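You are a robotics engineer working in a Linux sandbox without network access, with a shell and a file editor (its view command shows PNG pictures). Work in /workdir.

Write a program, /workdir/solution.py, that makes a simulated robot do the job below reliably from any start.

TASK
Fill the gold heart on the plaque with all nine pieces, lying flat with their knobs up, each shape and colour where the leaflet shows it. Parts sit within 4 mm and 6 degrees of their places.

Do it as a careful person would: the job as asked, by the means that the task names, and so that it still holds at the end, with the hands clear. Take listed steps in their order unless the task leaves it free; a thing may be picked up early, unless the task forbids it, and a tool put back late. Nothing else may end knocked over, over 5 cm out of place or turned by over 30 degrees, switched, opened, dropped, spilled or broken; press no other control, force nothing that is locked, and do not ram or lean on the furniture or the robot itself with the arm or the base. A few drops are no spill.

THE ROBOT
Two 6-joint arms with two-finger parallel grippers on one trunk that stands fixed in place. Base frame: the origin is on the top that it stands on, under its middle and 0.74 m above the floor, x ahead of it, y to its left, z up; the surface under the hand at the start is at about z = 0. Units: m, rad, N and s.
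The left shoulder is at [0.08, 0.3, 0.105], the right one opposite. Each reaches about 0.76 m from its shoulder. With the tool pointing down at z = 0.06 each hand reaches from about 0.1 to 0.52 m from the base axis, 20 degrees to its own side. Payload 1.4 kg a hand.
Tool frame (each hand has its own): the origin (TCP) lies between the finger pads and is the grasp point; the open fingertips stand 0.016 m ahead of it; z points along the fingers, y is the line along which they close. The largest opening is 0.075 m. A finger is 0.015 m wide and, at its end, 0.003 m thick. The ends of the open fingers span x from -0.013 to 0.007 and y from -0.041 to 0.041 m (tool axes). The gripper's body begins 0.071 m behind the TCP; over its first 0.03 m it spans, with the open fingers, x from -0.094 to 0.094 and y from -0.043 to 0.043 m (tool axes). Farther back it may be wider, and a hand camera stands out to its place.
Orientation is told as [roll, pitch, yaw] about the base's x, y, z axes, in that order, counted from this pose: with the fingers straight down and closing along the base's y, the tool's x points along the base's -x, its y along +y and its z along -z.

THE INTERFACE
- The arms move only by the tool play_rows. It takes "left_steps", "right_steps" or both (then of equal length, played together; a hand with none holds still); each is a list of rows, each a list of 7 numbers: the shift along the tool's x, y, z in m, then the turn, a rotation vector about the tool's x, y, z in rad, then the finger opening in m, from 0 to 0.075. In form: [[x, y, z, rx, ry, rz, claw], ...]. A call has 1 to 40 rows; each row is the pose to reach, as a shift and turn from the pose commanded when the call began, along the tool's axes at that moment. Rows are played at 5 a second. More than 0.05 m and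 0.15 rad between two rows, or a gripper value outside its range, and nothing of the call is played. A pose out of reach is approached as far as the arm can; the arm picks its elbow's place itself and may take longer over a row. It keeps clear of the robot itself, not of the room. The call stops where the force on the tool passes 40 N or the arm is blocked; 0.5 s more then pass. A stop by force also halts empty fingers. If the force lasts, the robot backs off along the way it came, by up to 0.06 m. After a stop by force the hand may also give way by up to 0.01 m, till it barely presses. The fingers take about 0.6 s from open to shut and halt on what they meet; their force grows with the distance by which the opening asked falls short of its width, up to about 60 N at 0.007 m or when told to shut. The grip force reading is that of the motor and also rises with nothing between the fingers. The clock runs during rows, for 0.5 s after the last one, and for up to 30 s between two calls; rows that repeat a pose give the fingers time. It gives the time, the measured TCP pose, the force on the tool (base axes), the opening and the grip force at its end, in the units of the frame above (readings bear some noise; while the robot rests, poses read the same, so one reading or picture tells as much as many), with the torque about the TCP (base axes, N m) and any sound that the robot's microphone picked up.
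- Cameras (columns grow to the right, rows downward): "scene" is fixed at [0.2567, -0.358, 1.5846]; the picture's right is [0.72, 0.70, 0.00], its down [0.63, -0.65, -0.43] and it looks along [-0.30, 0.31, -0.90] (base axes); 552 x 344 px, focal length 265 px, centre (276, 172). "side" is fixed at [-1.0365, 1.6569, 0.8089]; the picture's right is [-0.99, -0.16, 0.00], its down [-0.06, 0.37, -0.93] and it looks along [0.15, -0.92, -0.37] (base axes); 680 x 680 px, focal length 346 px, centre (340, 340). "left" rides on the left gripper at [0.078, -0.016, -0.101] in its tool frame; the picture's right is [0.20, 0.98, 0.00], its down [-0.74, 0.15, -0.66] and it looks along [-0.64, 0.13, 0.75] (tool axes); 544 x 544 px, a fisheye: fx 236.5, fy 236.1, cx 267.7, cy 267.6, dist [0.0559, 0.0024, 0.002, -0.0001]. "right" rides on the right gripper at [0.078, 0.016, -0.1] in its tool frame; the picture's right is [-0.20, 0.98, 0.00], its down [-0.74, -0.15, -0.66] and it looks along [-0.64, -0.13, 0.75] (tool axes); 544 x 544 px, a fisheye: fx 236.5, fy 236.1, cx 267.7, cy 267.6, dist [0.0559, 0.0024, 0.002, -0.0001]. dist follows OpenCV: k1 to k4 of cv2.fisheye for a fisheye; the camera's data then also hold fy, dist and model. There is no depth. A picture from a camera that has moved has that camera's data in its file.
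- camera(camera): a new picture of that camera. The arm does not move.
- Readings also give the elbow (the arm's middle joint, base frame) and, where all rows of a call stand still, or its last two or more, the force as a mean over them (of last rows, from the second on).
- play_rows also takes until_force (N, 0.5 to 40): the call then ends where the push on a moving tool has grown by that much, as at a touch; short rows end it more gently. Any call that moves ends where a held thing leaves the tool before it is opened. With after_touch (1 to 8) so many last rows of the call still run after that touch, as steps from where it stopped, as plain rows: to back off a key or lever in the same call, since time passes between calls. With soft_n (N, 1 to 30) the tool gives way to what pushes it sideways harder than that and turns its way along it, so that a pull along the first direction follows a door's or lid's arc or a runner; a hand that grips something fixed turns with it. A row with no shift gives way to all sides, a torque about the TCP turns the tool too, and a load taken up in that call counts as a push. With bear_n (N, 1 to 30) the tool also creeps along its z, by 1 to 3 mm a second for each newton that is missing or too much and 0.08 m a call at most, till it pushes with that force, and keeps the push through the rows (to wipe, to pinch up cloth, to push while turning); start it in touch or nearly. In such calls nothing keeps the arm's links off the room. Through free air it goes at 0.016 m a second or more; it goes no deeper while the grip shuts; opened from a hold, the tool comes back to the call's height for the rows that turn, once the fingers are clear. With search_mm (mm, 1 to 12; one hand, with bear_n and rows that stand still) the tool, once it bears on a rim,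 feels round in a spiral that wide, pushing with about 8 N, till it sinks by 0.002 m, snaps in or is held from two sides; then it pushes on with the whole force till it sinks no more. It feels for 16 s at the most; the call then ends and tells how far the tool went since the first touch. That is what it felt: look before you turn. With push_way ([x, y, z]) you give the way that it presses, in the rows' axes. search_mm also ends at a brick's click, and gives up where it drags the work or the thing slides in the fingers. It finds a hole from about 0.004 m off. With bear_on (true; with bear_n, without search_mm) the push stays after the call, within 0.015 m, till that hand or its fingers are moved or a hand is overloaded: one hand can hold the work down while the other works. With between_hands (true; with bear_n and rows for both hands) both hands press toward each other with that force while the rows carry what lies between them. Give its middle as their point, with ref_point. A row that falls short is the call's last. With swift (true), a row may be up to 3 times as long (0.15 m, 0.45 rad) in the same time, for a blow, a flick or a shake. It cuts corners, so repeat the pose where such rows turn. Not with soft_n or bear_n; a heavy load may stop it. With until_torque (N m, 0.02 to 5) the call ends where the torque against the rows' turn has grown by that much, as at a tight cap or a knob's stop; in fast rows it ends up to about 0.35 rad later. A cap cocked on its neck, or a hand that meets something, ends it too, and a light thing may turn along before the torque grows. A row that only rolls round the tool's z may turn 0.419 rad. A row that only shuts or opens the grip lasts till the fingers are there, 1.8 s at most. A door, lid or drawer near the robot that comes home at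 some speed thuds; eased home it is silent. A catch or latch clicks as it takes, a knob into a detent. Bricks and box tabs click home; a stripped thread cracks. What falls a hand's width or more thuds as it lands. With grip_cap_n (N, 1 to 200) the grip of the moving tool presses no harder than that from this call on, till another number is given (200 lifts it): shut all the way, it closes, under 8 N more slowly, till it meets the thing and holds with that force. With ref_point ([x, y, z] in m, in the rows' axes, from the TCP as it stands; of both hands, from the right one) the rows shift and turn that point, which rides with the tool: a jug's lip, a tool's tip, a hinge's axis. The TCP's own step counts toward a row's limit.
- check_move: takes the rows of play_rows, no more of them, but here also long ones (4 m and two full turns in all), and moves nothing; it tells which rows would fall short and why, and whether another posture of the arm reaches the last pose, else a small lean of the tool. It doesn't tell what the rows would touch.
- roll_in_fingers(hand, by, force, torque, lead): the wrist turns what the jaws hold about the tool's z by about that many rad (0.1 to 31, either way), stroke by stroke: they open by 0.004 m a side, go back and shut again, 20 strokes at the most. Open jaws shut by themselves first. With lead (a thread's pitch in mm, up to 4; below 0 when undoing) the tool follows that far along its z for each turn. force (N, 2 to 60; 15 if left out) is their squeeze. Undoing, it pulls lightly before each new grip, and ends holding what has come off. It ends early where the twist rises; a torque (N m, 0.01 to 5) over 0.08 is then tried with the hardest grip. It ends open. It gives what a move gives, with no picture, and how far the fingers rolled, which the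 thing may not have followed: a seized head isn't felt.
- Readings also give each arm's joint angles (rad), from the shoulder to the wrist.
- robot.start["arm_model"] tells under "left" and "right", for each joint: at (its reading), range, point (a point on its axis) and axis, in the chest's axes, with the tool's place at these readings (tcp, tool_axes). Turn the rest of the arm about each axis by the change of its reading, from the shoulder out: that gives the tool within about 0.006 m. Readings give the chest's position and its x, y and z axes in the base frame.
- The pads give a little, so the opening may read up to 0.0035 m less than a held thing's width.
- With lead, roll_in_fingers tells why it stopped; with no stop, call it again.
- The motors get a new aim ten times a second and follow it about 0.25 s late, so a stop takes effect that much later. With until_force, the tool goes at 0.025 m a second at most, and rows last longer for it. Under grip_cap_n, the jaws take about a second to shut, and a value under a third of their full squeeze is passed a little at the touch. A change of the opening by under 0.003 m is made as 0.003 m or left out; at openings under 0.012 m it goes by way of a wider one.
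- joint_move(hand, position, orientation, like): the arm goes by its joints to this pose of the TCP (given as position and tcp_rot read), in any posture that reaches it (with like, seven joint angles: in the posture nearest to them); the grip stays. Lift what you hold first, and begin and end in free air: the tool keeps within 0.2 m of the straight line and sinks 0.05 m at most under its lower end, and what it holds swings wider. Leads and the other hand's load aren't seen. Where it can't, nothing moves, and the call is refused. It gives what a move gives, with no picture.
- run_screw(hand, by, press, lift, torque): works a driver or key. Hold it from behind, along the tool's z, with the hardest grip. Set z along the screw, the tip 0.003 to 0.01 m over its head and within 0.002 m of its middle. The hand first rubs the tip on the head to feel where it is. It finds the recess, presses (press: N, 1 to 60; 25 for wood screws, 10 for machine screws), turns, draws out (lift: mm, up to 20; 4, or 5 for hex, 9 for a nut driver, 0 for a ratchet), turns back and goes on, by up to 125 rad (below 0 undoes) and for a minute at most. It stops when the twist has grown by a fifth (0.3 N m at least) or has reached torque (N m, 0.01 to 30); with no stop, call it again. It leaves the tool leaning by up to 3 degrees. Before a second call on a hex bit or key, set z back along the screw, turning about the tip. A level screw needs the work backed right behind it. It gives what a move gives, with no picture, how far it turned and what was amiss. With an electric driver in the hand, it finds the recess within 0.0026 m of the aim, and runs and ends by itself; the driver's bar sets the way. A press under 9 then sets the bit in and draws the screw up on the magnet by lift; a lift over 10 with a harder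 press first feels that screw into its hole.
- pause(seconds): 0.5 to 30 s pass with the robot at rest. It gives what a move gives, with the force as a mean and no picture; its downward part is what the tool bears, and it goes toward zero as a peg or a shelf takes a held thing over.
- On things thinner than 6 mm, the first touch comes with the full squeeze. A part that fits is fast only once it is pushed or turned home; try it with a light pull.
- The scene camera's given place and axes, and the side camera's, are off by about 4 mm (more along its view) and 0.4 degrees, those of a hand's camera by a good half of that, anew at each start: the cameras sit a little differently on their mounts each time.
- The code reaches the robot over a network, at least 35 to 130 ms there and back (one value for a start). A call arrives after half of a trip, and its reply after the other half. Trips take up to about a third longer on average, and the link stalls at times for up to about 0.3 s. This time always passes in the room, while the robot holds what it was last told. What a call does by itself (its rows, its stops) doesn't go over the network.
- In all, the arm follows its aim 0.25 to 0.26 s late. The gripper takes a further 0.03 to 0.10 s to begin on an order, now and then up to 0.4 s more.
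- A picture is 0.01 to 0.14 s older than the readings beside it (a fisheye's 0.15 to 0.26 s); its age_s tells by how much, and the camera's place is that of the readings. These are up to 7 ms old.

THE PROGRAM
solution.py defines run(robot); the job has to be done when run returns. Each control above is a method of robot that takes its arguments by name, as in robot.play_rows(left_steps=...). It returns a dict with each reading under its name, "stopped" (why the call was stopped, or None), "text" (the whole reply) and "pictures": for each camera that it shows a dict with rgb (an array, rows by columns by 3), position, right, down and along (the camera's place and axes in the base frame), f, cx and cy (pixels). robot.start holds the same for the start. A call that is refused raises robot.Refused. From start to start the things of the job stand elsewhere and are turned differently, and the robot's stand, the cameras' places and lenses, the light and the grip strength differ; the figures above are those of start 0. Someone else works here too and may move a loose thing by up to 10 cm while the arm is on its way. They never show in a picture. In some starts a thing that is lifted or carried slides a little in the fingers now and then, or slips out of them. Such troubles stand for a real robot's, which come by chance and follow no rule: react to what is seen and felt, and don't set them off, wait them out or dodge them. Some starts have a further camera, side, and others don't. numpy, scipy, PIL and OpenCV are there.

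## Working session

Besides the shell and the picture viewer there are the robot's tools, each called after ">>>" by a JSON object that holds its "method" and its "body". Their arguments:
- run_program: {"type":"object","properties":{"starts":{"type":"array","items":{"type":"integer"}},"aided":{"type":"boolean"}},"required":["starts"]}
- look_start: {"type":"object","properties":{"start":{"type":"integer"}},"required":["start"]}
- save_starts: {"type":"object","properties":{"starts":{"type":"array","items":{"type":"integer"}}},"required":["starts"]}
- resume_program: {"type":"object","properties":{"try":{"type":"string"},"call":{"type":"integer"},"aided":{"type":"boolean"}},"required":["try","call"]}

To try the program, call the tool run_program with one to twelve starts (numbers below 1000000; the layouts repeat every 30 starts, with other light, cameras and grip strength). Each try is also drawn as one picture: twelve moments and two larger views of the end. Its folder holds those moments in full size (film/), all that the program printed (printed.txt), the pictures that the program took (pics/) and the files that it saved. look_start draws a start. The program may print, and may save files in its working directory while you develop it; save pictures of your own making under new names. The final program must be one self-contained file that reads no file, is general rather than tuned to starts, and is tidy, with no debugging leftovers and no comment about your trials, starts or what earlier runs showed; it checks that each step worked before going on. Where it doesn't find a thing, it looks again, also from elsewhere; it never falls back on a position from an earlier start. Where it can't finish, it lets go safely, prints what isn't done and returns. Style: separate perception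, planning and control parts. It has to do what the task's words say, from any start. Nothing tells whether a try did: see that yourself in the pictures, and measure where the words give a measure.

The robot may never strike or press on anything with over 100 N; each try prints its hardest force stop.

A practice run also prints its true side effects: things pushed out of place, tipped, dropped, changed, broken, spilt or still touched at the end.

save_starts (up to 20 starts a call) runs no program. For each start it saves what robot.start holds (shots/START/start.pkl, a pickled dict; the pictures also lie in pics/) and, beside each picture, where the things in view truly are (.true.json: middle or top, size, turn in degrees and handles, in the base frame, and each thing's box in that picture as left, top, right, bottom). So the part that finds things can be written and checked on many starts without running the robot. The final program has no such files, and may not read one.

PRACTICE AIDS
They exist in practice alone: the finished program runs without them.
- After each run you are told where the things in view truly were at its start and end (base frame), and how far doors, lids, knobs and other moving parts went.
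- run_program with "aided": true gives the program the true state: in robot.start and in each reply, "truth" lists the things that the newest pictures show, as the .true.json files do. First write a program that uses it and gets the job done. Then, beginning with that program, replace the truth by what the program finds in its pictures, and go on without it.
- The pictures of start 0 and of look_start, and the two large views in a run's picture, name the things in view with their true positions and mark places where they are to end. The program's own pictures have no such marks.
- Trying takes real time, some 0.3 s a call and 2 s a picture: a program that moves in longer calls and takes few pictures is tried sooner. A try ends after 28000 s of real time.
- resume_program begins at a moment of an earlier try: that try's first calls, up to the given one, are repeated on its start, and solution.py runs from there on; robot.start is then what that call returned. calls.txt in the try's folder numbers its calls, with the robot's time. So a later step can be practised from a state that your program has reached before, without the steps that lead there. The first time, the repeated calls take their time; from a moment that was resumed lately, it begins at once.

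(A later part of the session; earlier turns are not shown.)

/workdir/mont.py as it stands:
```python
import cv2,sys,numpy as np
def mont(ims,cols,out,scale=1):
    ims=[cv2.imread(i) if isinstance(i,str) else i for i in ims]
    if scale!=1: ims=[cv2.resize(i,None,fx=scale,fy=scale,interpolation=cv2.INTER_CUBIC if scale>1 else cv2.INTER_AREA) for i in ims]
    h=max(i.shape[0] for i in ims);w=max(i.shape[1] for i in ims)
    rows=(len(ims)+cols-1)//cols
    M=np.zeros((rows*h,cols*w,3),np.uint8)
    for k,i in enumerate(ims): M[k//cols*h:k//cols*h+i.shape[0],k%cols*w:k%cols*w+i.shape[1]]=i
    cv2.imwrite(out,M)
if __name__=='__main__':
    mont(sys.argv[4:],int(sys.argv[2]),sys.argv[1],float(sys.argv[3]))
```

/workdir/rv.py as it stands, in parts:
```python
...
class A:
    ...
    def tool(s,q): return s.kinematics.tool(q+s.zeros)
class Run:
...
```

>>> {"method": "run_program", "body": {"starts": [20,21,23,24,25,10], "aided": true}}

```text
start 20: the program ran to its end; ended at 597 s after 303 calls; force stops 0; side effects: none; picture: runs/018_start20/film.png
truly, at the start (base frame, m): heart plaque middle [0.339, 0.094, 0.019], turned -90.0 degrees; teal square piece middle [0.246, 0.426, 0.021], turned -13.0 degrees; orange long piece middle [0.375, -0.257, 0.021], turned 101.0 degrees; purple slanted piece middle [0.365, 0.377, 0.021], turned -28.0 degrees; yellow triangle piece middle [0.285, -0.094, 0.021], turned -146.0 degrees; red quarter piece middle [0.501, 0.072, 0.021], turned 113.0 degrees; pink quarter piece middle [0.209, 0.31, 0.02], turned 87.0 degrees; blue quarter piece middle [0.51, 0.196, 0.021], turned -45.0 degrees; green wedge piece middle [0.389, 0.249, 0.021], turned 133.0 degrees; pink wedge piece middle [0.495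, -0.117, 0.021], turned -174.0 degrees; heart mosaic project board middle [0.384, 0.094, 0.005], turned -90.0 degrees; cardboard base middle [0.387, 0.586, 0.005], turned 105.0 degrees; heart mosaic leaflet middle [0.669, 0.094, 0.133], turned -90.0 degrees; desk caddy project board middle [0.372, 0.094, -0.28], turned -90.0 degrees
truly, at the end (base frame, m): heart plaque middle [0.308, 0.154, 0.019], turned -95.0 degrees; teal square piece middle [0.267, 0.158, 0.034], turned -95.0 degrees; orange long piece middle [0.315, 0.121, 0.034], turned -95.0 degrees; purple slanted piece middle [0.319, 0.171, 0.034], turned -95.0 degrees; yellow triangle piece middle [0.306, 0.205, 0.034], turned -95.0 degrees; red quarter piece middle [0.362, 0.183, 0.034], turned -94.0 degrees; pink quarter piece middle [0.34, 0.209, 0.034], turned -95.0 degrees; blue quarter piece middle [0.329, 0.094, 0.034], turned -96.0 degrees; green wedge piece middle [0.354, 0.098, 0.034], turned -96.0 degrees; pink wedge piece middle [0.357, 0.133, 0.034], turned -95.0 degrees; cardboard base middle [0.387, 0.586, 0.005], turned 105.0 degrees; heart mosaic project board middle [0.384, 0.094, 0.005], turned -90.0 degrees
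[84 p33 185s] STOPPED inject purple slanted piece [372.9 165.4  65.5]
[86 p33 188s] SETBACK injected slip
[258 p94 500s] SETBACK no hand can take the green wedge
[271 p100 524s] SETBACK the fingers did not shut on the knob of the green wedge
[278 p102 539s] SETBACK the green wedge is not where it was
All nine pieces lie in the heart.

start 21: the program ran to its end; ended at 685 s after 339 calls; force stops 0; side effects: none; picture: runs/018_start21/film.png
truly, at the start (base frame, m): heart plaque middle [0.339, 0.044, 0.019], turned -90.0 degrees; teal square piece middle [0.218, 0.278, 0.021], turned -16.0 degrees; orange long piece middle [0.338, -0.277, 0.021], turned 156.0 degrees; purple slanted piece middle [0.418, 0.426, 0.022], turned 162.0 degrees; yellow triangle piece middle [0.252, -0.167, 0.021], turned 107.0 degrees; red quarter piece middle [0.528, -0.04, 0.021], turned 90.0 degrees; pink quarter piece middle [0.296, 0.418, 0.021], turned 86.0 degrees; blue quarter piece middle [0.502, 0.204, 0.021], turned -96.0 degrees; green wedge piece middle [0.421, 0.257, 0.021], turned 129.0 degrees; pink wedge piece middle [0.34, -0.169, 0.021], turned -120.0 degrees; cardboard base middle [0.342, 0.519, 0.005], turned 90.0 degrees; heart mosaic project board middle [0.384, 0.044, 0.005], turned -90.0 degrees; heart mosaic leaflet middle [0.674, 0.041, 0.133], turned -89.0 degrees
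truly, at the end (base frame, m): heart plaque middle [0.339, 0.044, 0.019], turned -90.0 degrees; teal square piece middle [0.297, 0.044, 0.034], turned -90.0 degrees; orange long piece middle [0.347, 0.011, 0.034], turned -90.0 degrees; purple slanted piece middle [0.347, 0.061, 0.034], turned 90.0 degrees; yellow triangle piece middle [0.331, 0.094, 0.034], turned -90.0 degrees; red quarter piece middle [0.388, 0.078, 0.034], turned -90.0 degrees; pink quarter piece middle [0.364, 0.101, 0.034], turned -90.0 degrees; blue quarter piece middle [0.364, -0.013, 0.034], turned -91.0 degrees; green wedge piece middle [0.39, -0.008, 0.034], turned -91.0 degrees; pink wedge piece middle [0.389, 0.029, 0.034], turned -90.0 degrees; cardboard base middle [0.342, 0.52, 0.005], turned 90.0 degrees; heart mosaic project board middle [0.384, 0.044, 0.005], turned -90.0 degrees
[59 p24 143s] STOPPED inject orange long piece [341.3  14.9  52.8]
[61 p24 146s] SETBACK injected slip
[125 p45 271s] STOPPED inject yellow triangle [331.6 -25.6  66.7]
[127 p45 274s] SETBACK injected slip
[209 p73 442s] STOPPED inject red quarter [379.6  71.9  65.8]
[211 p73 445s] SETBACK injected slip
[250 p87 510s] STOPPED inject blue quarter [360.4 -22.8  48.5]
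[252 p87 513s] SETBACK injected slip
[295 p102 591s] NOT SEATED 0
All nine pieces lie in the heart.

start 23: the program ran to its end; ended at 2317 s after 963 calls; force stops 0; side effects: none; picture: runs/018_start23/film.png
truly, at the start (base frame, m): heart plaque middle [0.339, -0.006, 0.019], turned -90.0 degrees; teal square piece middle [0.271, 0.354, 0.021], turned 178.0 degrees; orange long piece middle [0.465, -0.258, 0.021], turned -90.0 degrees; purple slanted piece middle [0.403, 0.368, 0.021], turned -60.0 degrees; yellow triangle piece middle [0.28, -0.276, 0.021], turned -54.0 degrees; red quarter piece middle [0.36, -0.184, 0.021], turned 1.0 degrees; pink quarter piece middle [0.259, 0.26, 0.021], turned -91.0 degrees; blue quarter piece middle [0.504, -0.062, 0.021], turned -1.0 degrees; green wedge piece middle [0.492, 0.148, 0.021], turned 62.0 degrees; pink wedge piece middle [0.501, 0.082, 0.021], turned 79.0 degrees; cardboard base middle [0.283, 0.502, 0.005], turned 96.0 degrees; heart mosaic project board middle [0.384, -0.006, 0.005], turned -90.0 degrees; green paper tube middle [0.372, -0.306, -0.244], turned -90.0 degrees; purple paper tube middle [0.372, -0.196, -0.244], turned -90.0 degrees; short divider middle [0.362, 0.254, -0.263], turned -90.0 degrees; short divider middle [0.302, 0.254, -0.263], turned -90.0 degrees
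truly, at the end (base frame, m): heart plaque middle [0.335, -0.01, 0.019], turned -88.0 degrees; teal square piece middle [0.294, -0.012, 0.034], turned 92.0 degrees; orange long piece middle [0.345, -0.044, 0.034], turned -88.0 degrees; purple slanted piece middle [0.344, 0.006, 0.034], turned -88.0 degrees; yellow triangle piece middle [0.324, 0.039, 0.034], turned -88.0 degrees; red quarter piece middle [0.385, 0.025, 0.034], turned -91.0 degrees; pink quarter piece middle [0.36, 0.049, 0.034], turned -88.0 degrees; blue quarter piece middle [0.363, -0.068, 0.034], turned -88.0 degrees; green wedge piece middle [0.386, -0.059, 0.034], turned -87.0 degrees; pink wedge piece middle [0.363, 0.028, 0.042], turned -136.0 degrees; cardboard base middle [0.283, 0.502, 0.005], turned 96.0 degrees; heart mosaic project board middle [0.384, -0.006, 0.005], turned -90.0 degrees
[92 p35 197s] STOPPED inject purple slanted piece [341.6  16.2  42.1]
[94 p35 200s] SETBACK injected slip
[137 p50 276s] STOPPED inject yellow triangle [333.5   6.   67.2]
[139 p50 279s] SETBACK injected slip
[156 p56 333s] SETBACK the yellow triangle is not where it was
[164 p60 356s] SETBACK the yellow triangle is not under the hand
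[212 p78 470s] STOPPED inject pink quarter [356.9  74.9  68.3]
[214 p78 473s] SETBACK injected slip
[310 p111 652s] STOPPED inject pink wedge [351.5  24.1  60.7]
[312 p111 655s] SETBACK injected slip
[330 p117 704s] SETBACK the pink wedge is not where it was
[381 p138 842s] SETBACK the pink wedge was not found
[431 p159 969s] SETBACK the pink wedge was not found
[481 p180 1099s] SETBACK the pink wedge was not found
[531 p201 1229s] SETBACK the pink wedge was not found
[581 p222 1358s] SETBACK the pink wedge was not found
[631 p243 1487s] SETBACK the pink wedge was not found
[660 p255 1572s] SETBACK the pink wedge is not where it was
[709 p276 1697s] SETBACK the pink wedge was not found
[759 p297 1824s] SETBACK the pink wedge was not found
[809 p318 1952s] SETBACK the pink wedge was not found
[859 p339 2082s] SETBACK the pink wedge was not found
[909 p360 2211s] SETBACK the pink wedge was not found
[917 p363 2232s] STOPPED inject green wedge [392.8 -62.   67.1]
[919 p363 2235s] SETBACK injected slip
Not in place: pink wedge

start 24: the program ran to its end; ended at 641 s after 344 calls; force stops 0; side effects: none; picture: runs/018_start24/film.png
truly, at the start (base frame, m): heart plaque middle [0.339, 0.094, 0.019], turned -90.0 degrees; teal square piece middle [0.267, 0.438, 0.021], turned -80.0 degrees; orange long piece middle [0.346, -0.201, 0.021], turned 153.0 degrees; purple slanted piece middle [0.46, 0.465, 0.021], turned -117.0 degrees; yellow triangle piece middle [0.247, -0.182, 0.021], turned 33.0 degrees; red quarter piece middle [0.511, 0.034, 0.021], turned 62.0 degrees; pink quarter piece middle [0.248, 0.28, 0.021], turned -13.0 degrees; blue quarter piece middle [0.505, 0.296, 0.021], turned 0.0 degrees; green wedge piece middle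 [0.375, 0.247, 0.021], turned 161.0 degrees; pink wedge piece middle [0.359, -0.087, 0.021], turned 158.0 degrees; heart mosaic project board middle [0.384, 0.094, 0.005], turned -90.0 degrees; cardboard base middle [0.264, 0.586, 0.005], turned 92.0 degrees; heart mosaic leaflet middle [0.676, 0.072, 0.133], turned -91.0 degrees; caddy shell middle [0.412, 0.094, -0.261], turned -90.0 degrees; desk caddy project board middle [0.372, 0.094, -0.28], turned -90.0 degrees
truly, at the end (base frame, m): heart plaque middle [0.339, 0.094, 0.019], turned -90.0 degrees; teal square piece middle [0.297, 0.094, 0.034], turned -90.0 degrees; orange long piece middle [0.347, 0.061, 0.034], turned -90.0 degrees; purple slanted piece middle [0.348, 0.111, 0.034], turned 90.0 degrees; yellow triangle piece middle [0.331, 0.144, 0.034], turned -90.0 degrees; red quarter piece middle [0.388, 0.128, 0.034], turned -90.0 degrees; pink quarter piece middle [0.365, 0.152, 0.034], turned -90.0 degrees; blue quarter piece middle [0.364, 0.037, 0.034], turned -90.0 degrees; green wedge piece middle [0.389, 0.043, 0.034], turned -91.0 degrees; pink wedge piece middle [0.389, 0.079, 0.034], turned -90.0 degrees; cardboard base middle [0.264, 0.586, 0.005], turned 92.0 degrees; heart mosaic project board middle [0.384, 0.094, 0.005], turned -90.0 degrees
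[28 p13 82s] SETBACK the teal square needs another grasp
[30 p14 86s] SETBACK the teal square needs another grasp
[38 p17 102s] STOPPED inject teal square [326.5 239.6  62.6]
[40 p17 106s] SETBACK injected slip
[131 p49 271s] STOPPED inject yellow triangle [250.5 -99.1  62. ]
[133 p49 274s] SETBACK injected slip
[200 p73 401s] STOPPED inject red quarter [404.7 121.   44.8]
[202 p73 404s] SETBACK injected slip
[245 p88 474s] STOPPED inject blue quarter [375.7  20.5  55.5]
[247 p88 477s] SETBACK injected slip
[286 p102 540s] STOPPED inject pink wedge [401.   61.2  51.1]
[288 p102 544s] SETBACK injected slip
All nine pieces lie in the heart.

start 25: the program ran to its end; ended at 2313 s after 987 calls; force stops 0; side effects: none; picture: runs/018_start25/film.png
truly, at the start (base frame, m): heart plaque middle [0.339, 0.094, 0.019], turned -90.0 degrees; teal square piece middle [0.312, 0.437, 0.021], turned 98.0 degrees; orange long piece middle [0.379, -0.255, 0.021], turned -20.0 degrees; purple slanted piece middle [0.467, 0.385, 0.021], turned -17.0 degrees; red quarter piece middle [0.39, -0.088, 0.021], turned -60.0 degrees; pink quarter piece middle [0.266, 0.292, 0.021], turned 133.0 degrees; blue quarter piece middle [0.508, 0.234, 0.021], turned 68.0 degrees; green wedge piece middle [0.395, 0.277, 0.021], turned -90.0 degrees; pink wedge piece middle [0.512, 0.081, 0.021], turned 115.0 degrees; heart mosaic project board middle [0.384, 0.094, 0.005], turned -90.0 degrees; cardboard base middle [0.448, 0.593, 0.005], turned 107.0 degrees; keepsake album project board middle [0.372, 0.094, -0.136], turned -90.0 degrees; heart mosaic leaflet middle [0.673, 0.106, 0.133], turned -90.0 degrees; green paper tube middle [0.372, -0.206, -0.244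], turned -90.0 degrees; purple paper tube middle [0.372, -0.096, -0.244], turned -90.0 degrees; caddy shell middle [0.412, 0.094, -0.261], turned -90.0 degrees
truly, at the end (base frame, m): heart plaque middle [0.339, 0.094, 0.019], turned -90.0 degrees; teal square piece middle [0.297, 0.094, 0.034], turned 0.0 degrees; orange long piece middle [0.346, 0.062, 0.038], turned -95.0 degrees; purple slanted piece middle [0.35, 0.112, 0.034], turned -88.0 degrees; yellow triangle piece middle [0.331, 0.145, 0.034], turned -88.0 degrees; red quarter piece middle [0.39, 0.129, 0.034], turned -88.0 degrees; pink quarter piece middle [0.364, 0.153, 0.034], turned -87.0 degrees; blue quarter piece middle [0.482, 0.133, 0.024], turned 167.0 degrees; green wedge piece middle [0.382, 0.041, 0.034], turned -91.0 degrees; pink wedge piece middle [0.391, 0.075, 0.034], turned -91.0 degrees; cardboard base middle [0.448, 0.593, 0.005], turned 107.0 degrees; heart mosaic project board middle [0.384, 0.094, 0.005], turned -90.0 degrees
[473 p177 1102s] STOPPED time_s: 1101.5 | left_position: [0.3013, 0.377, 0.1925] | left_tcp_rot: [-0.012, -0.45, 0.
[473 p177 1102s] SETBACK right arm: stopped in row 16 (right hand): the arm was blocked (forearm on something outsi
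[524 p197 1234s] STOPPED time_s: 1234.2 | left_position: [0.3003, 0.3781, 0.1915] | left_tcp_rot: [-0.021, -0.451, 
[524 p197 1234s] SETBACK right arm: stopped in row 15 (right hand): the arm was blocked; the commanded pose is now 
[543 p205 1279s] SETBACK the blue quarter is not where it was
[555 p211 1307s] SETBACK no hand can take the blue quarter
[567 p217 1336s] SETBACK no hand can take the blue quarter
[621 p237 1483s] STOPPED time_s: 1482.9 | left_position: [0.3015, 0.3778, 0.1916] | left_tcp_rot: [-0.023, -0.448, 
[621 p237 1483s] SETBACK right arm: stopped in row 13 (right hand): the arm was blocked; the commanded pose is now 
[676 p257 1634s] STOPPED time_s: 1634.0 | left_position: [0.3001, 0.3791, 0.1932] | left_tcp_rot: [-0.028, -0.45, 0
[676 p257 1634s] SETBACK right arm: stopped in row 13 (right hand): the arm was blocked (forearm on something outsi
[731 p277 1782s] STOPPED time_s: 1781.8 | left_position: [0.2986, 0.3788, 0.1897] | left_tcp_rot: [-0.037, -0.44, 0
[731 p277 1782s] SETBACK right arm: stopped in row 7 (right hand): the arm was blocked; the commanded pose is now t
[782 p295 1924s] STOPPED time_s: 1924.0 | left_position: [0.2984, 0.38, 0.1894] | left_tcp_rot: [-0.037, -0.44, 0.3
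[782 p295 1924s] SETBACK right arm: stopped in row 13 (right hand): the arm was blocked; the commanded pose is now 
[794 p300 1951s] SETBACK the fingers did not shut on the knob of the pink wedge
[810 p306 1980s] SETBACK the fingers did not shut on the knob of the pink wedge
[829 p313 2016s] STOPPED inject pink wedge [403.  236.3  79.1]
[831 p313 2019s] SETBACK injected slip
[861 p323 2076s] NOT SEATED 0
[876 p327 2103s] NOT SEATED 1
[891 p331 2131s] NOT SEATED 2
[903 p335 2152s] NOT SEATED 4
[904 p335 2154s] SETBACK the pink wedge does not go in
[946 p348 2234s] STOPPED time_s: 2234.4 | left_position: [0.3124, 0.4047, 0.2103] | left_tcp_rot: [0.025, -0.452, 0
[946 p348 2234s] SETBACK right arm: stopped in row 22 (right hand): the arm was blocked (hand on something outside)
[985 p361 2311s] SETBACK right arm: row 2 (row 2: joint 4 at its end (1 is at the shoulder); short by 0.024 m and 0
[986 p361 2312s] SETBACK right arm: row 5 (row 5: joint 4 at its end (1 is at the shoulder); short by 0.004 m and 0
Not in place: blue quarter

start 10: the program ran to its end; ended at 4769 s after 2078 calls; force stops 0; side effects: mosaic board is still touched; picture: runs/018_start10/film.png
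truly, at the start (base frame, m): heart plaque middle [0.289, 0.094, 0.019], turned -90.0 degrees; teal square piece middle [0.247, 0.479, 0.02], turned -144.0 degrees; orange long piece middle [0.301, -0.213, 0.021], turned -148.0 degrees; purple slanted piece middle [0.376, 0.466, 0.021], turned 93.0 degrees; yellow triangle piece middle [0.157, -0.09, 0.019], turned -68.0 degrees; red quarter piece middle [0.467, 0.141, 0.021], turned -98.0 degrees; pink quarter piece middle [0.235, 0.323, 0.021], turned 73.0 degrees; blue quarter piece middle [0.445, 0.313, 0.021], turned -62.0 degrees; green wedge piece middle [0.349, 0.308, 0.021], turned 15.0 degrees; pink wedge piece middle [0.437, 0.009, 0.021], turned 122.0 degrees; heart mosaic project board middle [0.334, 0.094, 0.005], turned -90.0 degrees; heart mosaic leaflet middle [0.624, 0.094, 0.133], turned -91.0 degrees; cardboard base middle [0.229, 0.574, 0.005], turned 89.0 degrees; desk caddy project board middle [0.322, 0.094, -0.28], turned -90.0 degrees
truly, at the end (base frame, m): heart plaque middle [0.313, 0.097, 0.019], turned -94.0 degrees; teal square piece middle [0.297, 0.074, 0.041], turned 15.0 degrees; orange long piece middle [0.322, 0.062, 0.034], turned -94.0 degrees; purple slanted piece middle [0.326, 0.113, 0.034], turned 85.0 degrees; yellow triangle piece middle [0.312, 0.151, 0.034], turned -92.0 degrees; red quarter piece middle [0.367, 0.128, 0.034], turned -95.0 degrees; pink quarter piece middle [0.303, 0.233, 0.024], turned 96.0 degrees; blue quarter piece middle [0.339, 0.039, 0.034], turned -94.0 degrees; green wedge piece middle [0.333, 0.059, 0.05], turned -91.0 degrees; pink wedge piece middle [0.442, 0.009, 0.021], turned 123.0 degrees; heart mosaic project board middle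 [0.334, 0.094, 0.004], turned -90.0 degrees; cardboard base middle [0.229, 0.574, 0.005], turned 89.0 degrees; heart mosaic leaflet middle [0.624, 0.094, 0.133], turned -91.0 degrees; desk caddy project board middle [0.322, 0.094, -0.28], turned -90.0 degrees
 4644s] SETBACK right arm: row 1 (row 1: joint 4 at its end (1 is at the shoulder); short by 0.015 m and 0
[2016 p718 4645s] SETBACK right arm: row 1 (row 1: joint 4 at its end (1 is at the shoulder); short by 0.015 m and 0
[2017 p718 4647s] SETBACK right arm: row 1 (row 1: joint 4 at its end (1 is at the shoulder); short by 0.015 m and 0
[2018 p718 4648s] SETBACK right arm: row 1 (row 1: joint 4 at its end (1 is at the shoulder); short by 0.015 m and 0
[2019 p718 4650s] SETBACK right arm: row 1 (row 1: joint 4 at its end (1 is at the shoulder); short by 0.014 m and 0
[2020 p718 4652s] SETBACK right arm: row 1 (row 1: joint 4 at its end (1 is at the shoulder); short by 0.014 m and 0
[2021 p718 4653s] SETBACK right arm: row 1 (row 1: joint 4 at its end (1 is at the shoulder); short by 0.014 m and 0
[2022 p718 4654s] SETBACK right arm: row 1 (row 1: joint 4 at its end (1 is at the shoulder); short by 0.014 m and 0
[2023 p718 4655s] SETBACK right arm: row 1 (row 1: joint 4 at its end (1 is at the shoulder); short by 0.012 m and 0
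[2024 p718 4656s] SETBACK right arm: row 1 (row 1: joint 4 at its end (1 is at the shoulder); short by 0.013 m and 0
[2025 p718 4657s] SETBACK right arm: row 1 (row 1: joint 4 at its end (1 is at the shoulder); short by 0.012 m and 0
[2026 p718 4658s] SETBACK right arm: row 1 (row 1: joint 4 at its end (1 is at the shoulder); short by 0.012 m and 0
[2027 p718 4659s] SETBACK right arm: row 1 (row 1: joint 4 at its end (1 is at the shoulder); short by 0.016 m and 0
[2028 p718 4661s] SETBACK right arm: row 1 (row 1: joint 4 at its end (1 is at the shoulder); short by 0.015 m and 0
[2029 p718 4663s] SETBACK right arm: row 1 (row 1: joint 4 at its end (1 is at the shoulder); short by 0.014 m and 0
[2030 p718 4664s] SETBACK right arm: row 1 (row 1: joint 4 at its end (1 is at the shoulder); short by 0.013 m and 0
[2031 p718 4666s] SETBACK right arm: row 1 (row 1: joint 4 at its end (1 is at the shoulder); short by 0.01 m and 0.
[2032 p718 4668s] SETBACK right arm: row 1 (row 1: joint 4 at its end (1 is at the shoulder); short by 0.008 m and 0
[2060 p728 4722s] STOPPED inject green wedge [342.9  63.1  80.6]
[2062 p728 4725s] SETBACK injected slip
[2077 p733 4768s] SETBACK right arm: row 4 (row 4: joint 4 at its end (1 is at the shoulder); short by 0.009 m and 0
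[2078 p733 4769s] SETBACK right arm: row 1 (row 1: joint 4 at its end (1 is at the shoulder); short by 0.01 m and 0.
Not in place: teal square, pink quarter, pink wedge, green wedge
```

```bash
cd /workdir; grep "=====\|SETBACK\|NOT\|STOPPED inj" runs/018_start25/notes.txt | cut -c1-130 | head -32; echo; grep "=====\|SETBACK\|NOT\|STOPPED inj" runs/018_start10/notes.txt | cut -c1-130 | head -50
```

```text
[25 p12 46s] ===== teal square left spot None cost 0.16
[34 p15 98s] STOPPED inject teal square [316.2 105.8  66.6]
[36 p15 102s] SETBACK injected slip
[41 p16 108s] ===== teal square left spot None cost 0.13
[65 p25 151s] ===== orange long piece right spot None cost 2.68
[91 p34 202s] ===== purple slanted piece left spot None cost 0.48
[100 p37 222s] STOPPED inject purple slanted piece [381.7 124.4  66.6]
[102 p37 226s] SETBACK injected slip
[107 p38 233s] ===== purple slanted piece left spot None cost 0.46
[135 p48 282s] ===== yellow triangle left spot None cost 0.66
[157 p56 321s] ===== pink quarter left spot None cost 1.0
[179 p64 367s] ===== red quarter left spot None cost 4.18
[204 p73 410s] ===== blue quarter left spot None cost 2.89
[214 p77 430s] STOPPED inject blue quarter [452.4 129.2  64.1]
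[216 p77 433s] SETBACK injected slip
[269 p97 572s] SETBACK right arm: stopped in row 16 (right hand): the arm was blocked (forearm on something outside); the commande
[320 p117 706s] SETBACK right arm: stopped in row 14 (right hand): the arm was blocked (forearm on something outside); the command
[371 p137 841s] SETBACK right arm: stopped in row 15 (right hand): the arm was blocked (hand on something outside); the commanded 
[422 p157 971s] SETBACK right arm: stopped in row 17 (right hand): the arm was blocked; the commanded pose is now the measured one
[473 p177 1102s] SETBACK right arm: stopped in row 16 (right hand): the arm was blocked (forearm on something outside); the comman
[524 p197 1234s] SETBACK right arm: stopped in row 15 (right hand): the arm was blocked; the commanded pose is now the measured on
[540 p204 1269s] ===== blue quarter left spot None cost 2.64
[543 p205 1279s] SETBACK the blue quarter is not where it was
[555 p211 1307s] SETBACK no hand can take the blue quarter
[567 p217 1336s] SETBACK no hand can take the blue quarter
[621 p237 1483s] SETBACK right arm: stopped in row 13 (right hand): the arm was blocked; the commanded pose is now the measured on
[676 p257 1634s] SETBACK right arm: stopped in row 13 (right hand): the arm was blocked (forearm on something outside); the comman
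[731 p277 1782s] SETBACK right arm: stopped in row 7 (right hand): the arm was blocked; the commanded pose is now the measured one
[782 p295 1924s] SETBACK right arm: stopped in row 13 (right hand): the arm was blocked; the commanded pose is now the measured on
[782 p295 1924s] ===== pink wedge left spot [330.6 249.2] cost 7.73
[794 p300 1951s] SETBACK the fingers did not shut on the knob of the pink wedge
[799 p301 1958s] ===== pink wedge left spot [355.2 249.2] cost 7.91

[25 p12 46s] ===== teal square left spot None cost 1.07
[36 p16 105s] SETBACK left arm: stopped in row 5 (left hand): the held thing left the tool; the commanded pose is now the measured
[41 p17 113s] ===== teal square left spot None cost 0.13
[66 p26 154s] ===== orange long piece right spot None cost 0.75
[92 p35 200s] ===== purple slanted piece left spot None cost 0.52
[119 p44 251s] ===== yellow triangle left spot None cost 6.2
[127 p47 270s] STOPPED inject yellow triangle [261.8  27.   70.4]
[129 p47 273s] SETBACK injected slip
[134 p48 281s] ===== yellow triangle left spot None cost 0.43
[158 p57 326s] ===== pink quarter left spot None cost 0.65
[166 p60 349s] STOPPED inject pink quarter [315.9 192.2  67. ]
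[168 p60 352s] SETBACK injected slip
[213 p79 503s] SETBACK right arm: stopped in row 5 (right hand): the arm was blocked; the commanded pose is now the measured one
[258 p99 652s] SETBACK right arm: stopped in row 4 (right hand): the arm was blocked; the commanded pose is now the measured one
[301 p118 794s] SETBACK right arm: stopped in row 6 (right hand): the arm was blocked; the commanded pose is now the measured one
[308 p121 815s] ===== pink quarter left spot [307.2 249.2] cost 7.55
[310 p122 821s] SETBACK the pink quarter is not where it was
[316 p125 841s] ===== pink quarter right spot [209.  -69.2] cost 8.54
[319 p126 856s] SETBACK the pink quarter is not where it was
[326 p129 880s] ===== pink quarter left spot None cost 8.69
[328 p130 891s] SETBACK the pink quarter is not where it was
[330 p131 898s] ===== pink quarter right spot None cost 9.38
[333 p132 909s] SETBACK the pink quarter is not where it was
[378 p149 1059s] SETBACK right arm: stopped in row 16 (right hand): the arm was blocked (forearm on something outside); the comman
[423 p166 1202s] SETBACK right arm: stopped in row 17 (right hand): the arm was blocked (forearm on something outside); the comman
[468 p183 1346s] SETBACK right arm: stopped in row 16 (right hand): the arm was blocked; the commanded pose is now the measured on
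[513 p200 1497s] SETBACK right arm: stopped in row 17 (right hand): the arm was blocked (forearm on something outside); the comman
[558 p217 1648s] SETBACK right arm: stopped in row 16 (right hand): the arm was blocked (forearm on something outside); the comman
[603 p234 1799s] SETBACK right arm: stopped in row 16 (right hand): the arm was blocked; the commanded pose is now the measured on
[603 p234 1799s] ===== red quarter left spot None cost 2.06
[615 p239 1824s] SETBACK the fingers did not shut on the knob of the red quarter
[620 p240 1832s] ===== red quarter left spot None cost 2.13
[636 p247 1860s] STOPPED inject red quarter [363.9 113.9  76.8]
[638 p247 1863s] SETBACK injected slip
[643 p248 1870s] ===== red quarter left spot None cost 0.4
[697 p268 1967s] NOT CONFIRMED orange long piece
[697 p268 1967s] NOT CONFIRMED purple slanted piece
[697 p268 1967s] NOT CONFIRMED red quarter
[700 p269 1977s] ===== orange long piece left spot None cost 0.22
[711 p274 1999s] SETBACK the fingers did not shut on the knob of the orange long piece
[716 p275 2006s] ===== orange long piece left spot None cost 0.29
[727 p280 2028s] SETBACK the fingers did not shut on the knob of the orange long piece
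[732 p281 2035s] ===== orange long piece left spot None cost 0.31
[763 p292 2090s] NOT SEATED 0
[779 p297 2116s] NOT SEATED 1
[800 p303 2152s] ===== purple slanted piece left spot None cost 0.46
[826 p311 2196s] NOT SEATED 0
[839 p315 2218s] NOT SEATED 1
[843 p316 2225s] STOPPED inject purple slanted piece [297.4 121.   49.1]
[845 p316 2228s] SETBACK injected slip
```

```bash
cd /workdir; cat > q.py <<'E'
from rv import *
for name,calls in (('018_start25',(269,320,371,422,946)),('018_start10',(213,258,378))):
    r=Run(name)
    for m in r.log['moves']:
        if m['call'] in calls:
            K=r.kin[m['side']]
            print(name,m['call'],m['side'],'from',K.tool(m['start'])[:3,3]*1e3,np.degrees(m['start']).round(),'end',K.tool(m['end'])[:3,3]*1e3,np.degrees(m['end']).round(),'goal',K.tool(m['path'][-1])[:3,3]*1e3,np.degrees(m['path'][-1]).round())
E
python3 q.py; grep -h "blocked" runs/018_start25/notes.txt | grep SETBACK | head -1
```

```text
018_start25 269 right from [ 358.5 -451.3  135.1] [-21.  19.  66.  94.   1. -46.] end [ 264.4 -438.6  134.3] [-35.   3.  86.  90.  -1.  -0.] goal [ 183.6 -463.7  133. ] [-60.  -8.  97.  91.   1.  36.]
018_start25 320 right from [ 358.4 -453.3  135.4] [-21.  20.  65.  94.   2. -46.] end [ 269.6 -442.2  134. ] [-34.   5.  84.  91.  -1.  -5.] goal [ 183.6 -463.7  133. ] [-60.  -8.  97.  91.   1.  36.]
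018_start25 371 right from [ 362.1 -453.7  135.6] [-21.  20.  64.  94.   2. -46.] end [ 276.3 -441.1  134.1] [-34.   5.  83.  91.  -1.  -3.] goal [ 183.6 -463.7  133. ] [-60.  -8.  97.  91.   1.  36.]
018_start25 422 right from [ 360.6 -455.1  133. ] [-21.  20.  65.  94.   2. -47.] end [ 273.6 -438.   133.1] [-34.   5.  84.  91.  -1.   1.] goal [ 183.6 -463.7  133. ] [-60.  -8.  97.  91.   1.  36.]
018_start25 946 right from [ 303.6 -327.4  291.1] [  4. -21.  75.  87.  17.   9.] end [424.9 -15.3  47.7] [ 44.  56.  27.  94.  12. -15.] goal [276.4 139.  117.2] [64. 42. 35. 81.  0. -3.]
018_start10 213 right from [ 355.  -447.5  141. ] [-26.  23.  59.  97.  -1.  -5.] end [ 302.8 -454.2  139.2] [-29.  13.  73.  95.   1. -16.] goal [ 226.6 -464.8  137.7] [-36.  -3.  91.  91.   2. -44.]
018_start10 258 right from [ 221.6 -466.6  130.1] [-36.  -2.  92.  91.   3. -42.] end [ 228.5 -460.8  128.1] [-35.   1.  90.  92.   3. -37.] goal [ 435.1 -462.   136.2] [-27.  30.  49.  91.   1.  42.]
018_start10 378 right from [ 362.  -448.   138.9] [-20.  20.  64.  95.   2. -46.] end [ 260.  -437.2  128.3] [-34.   3.  87.  90.   1.   2.] goal [ 179.3 -467.9  135.4] [-60.  -7.  95.  92.   2.  35.]
[269 p97 572s] SETBACK right arm: stopped in row 16 (right hand): the arm was blocked (forearm on something outside); the commanded pose is now the measured one
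```

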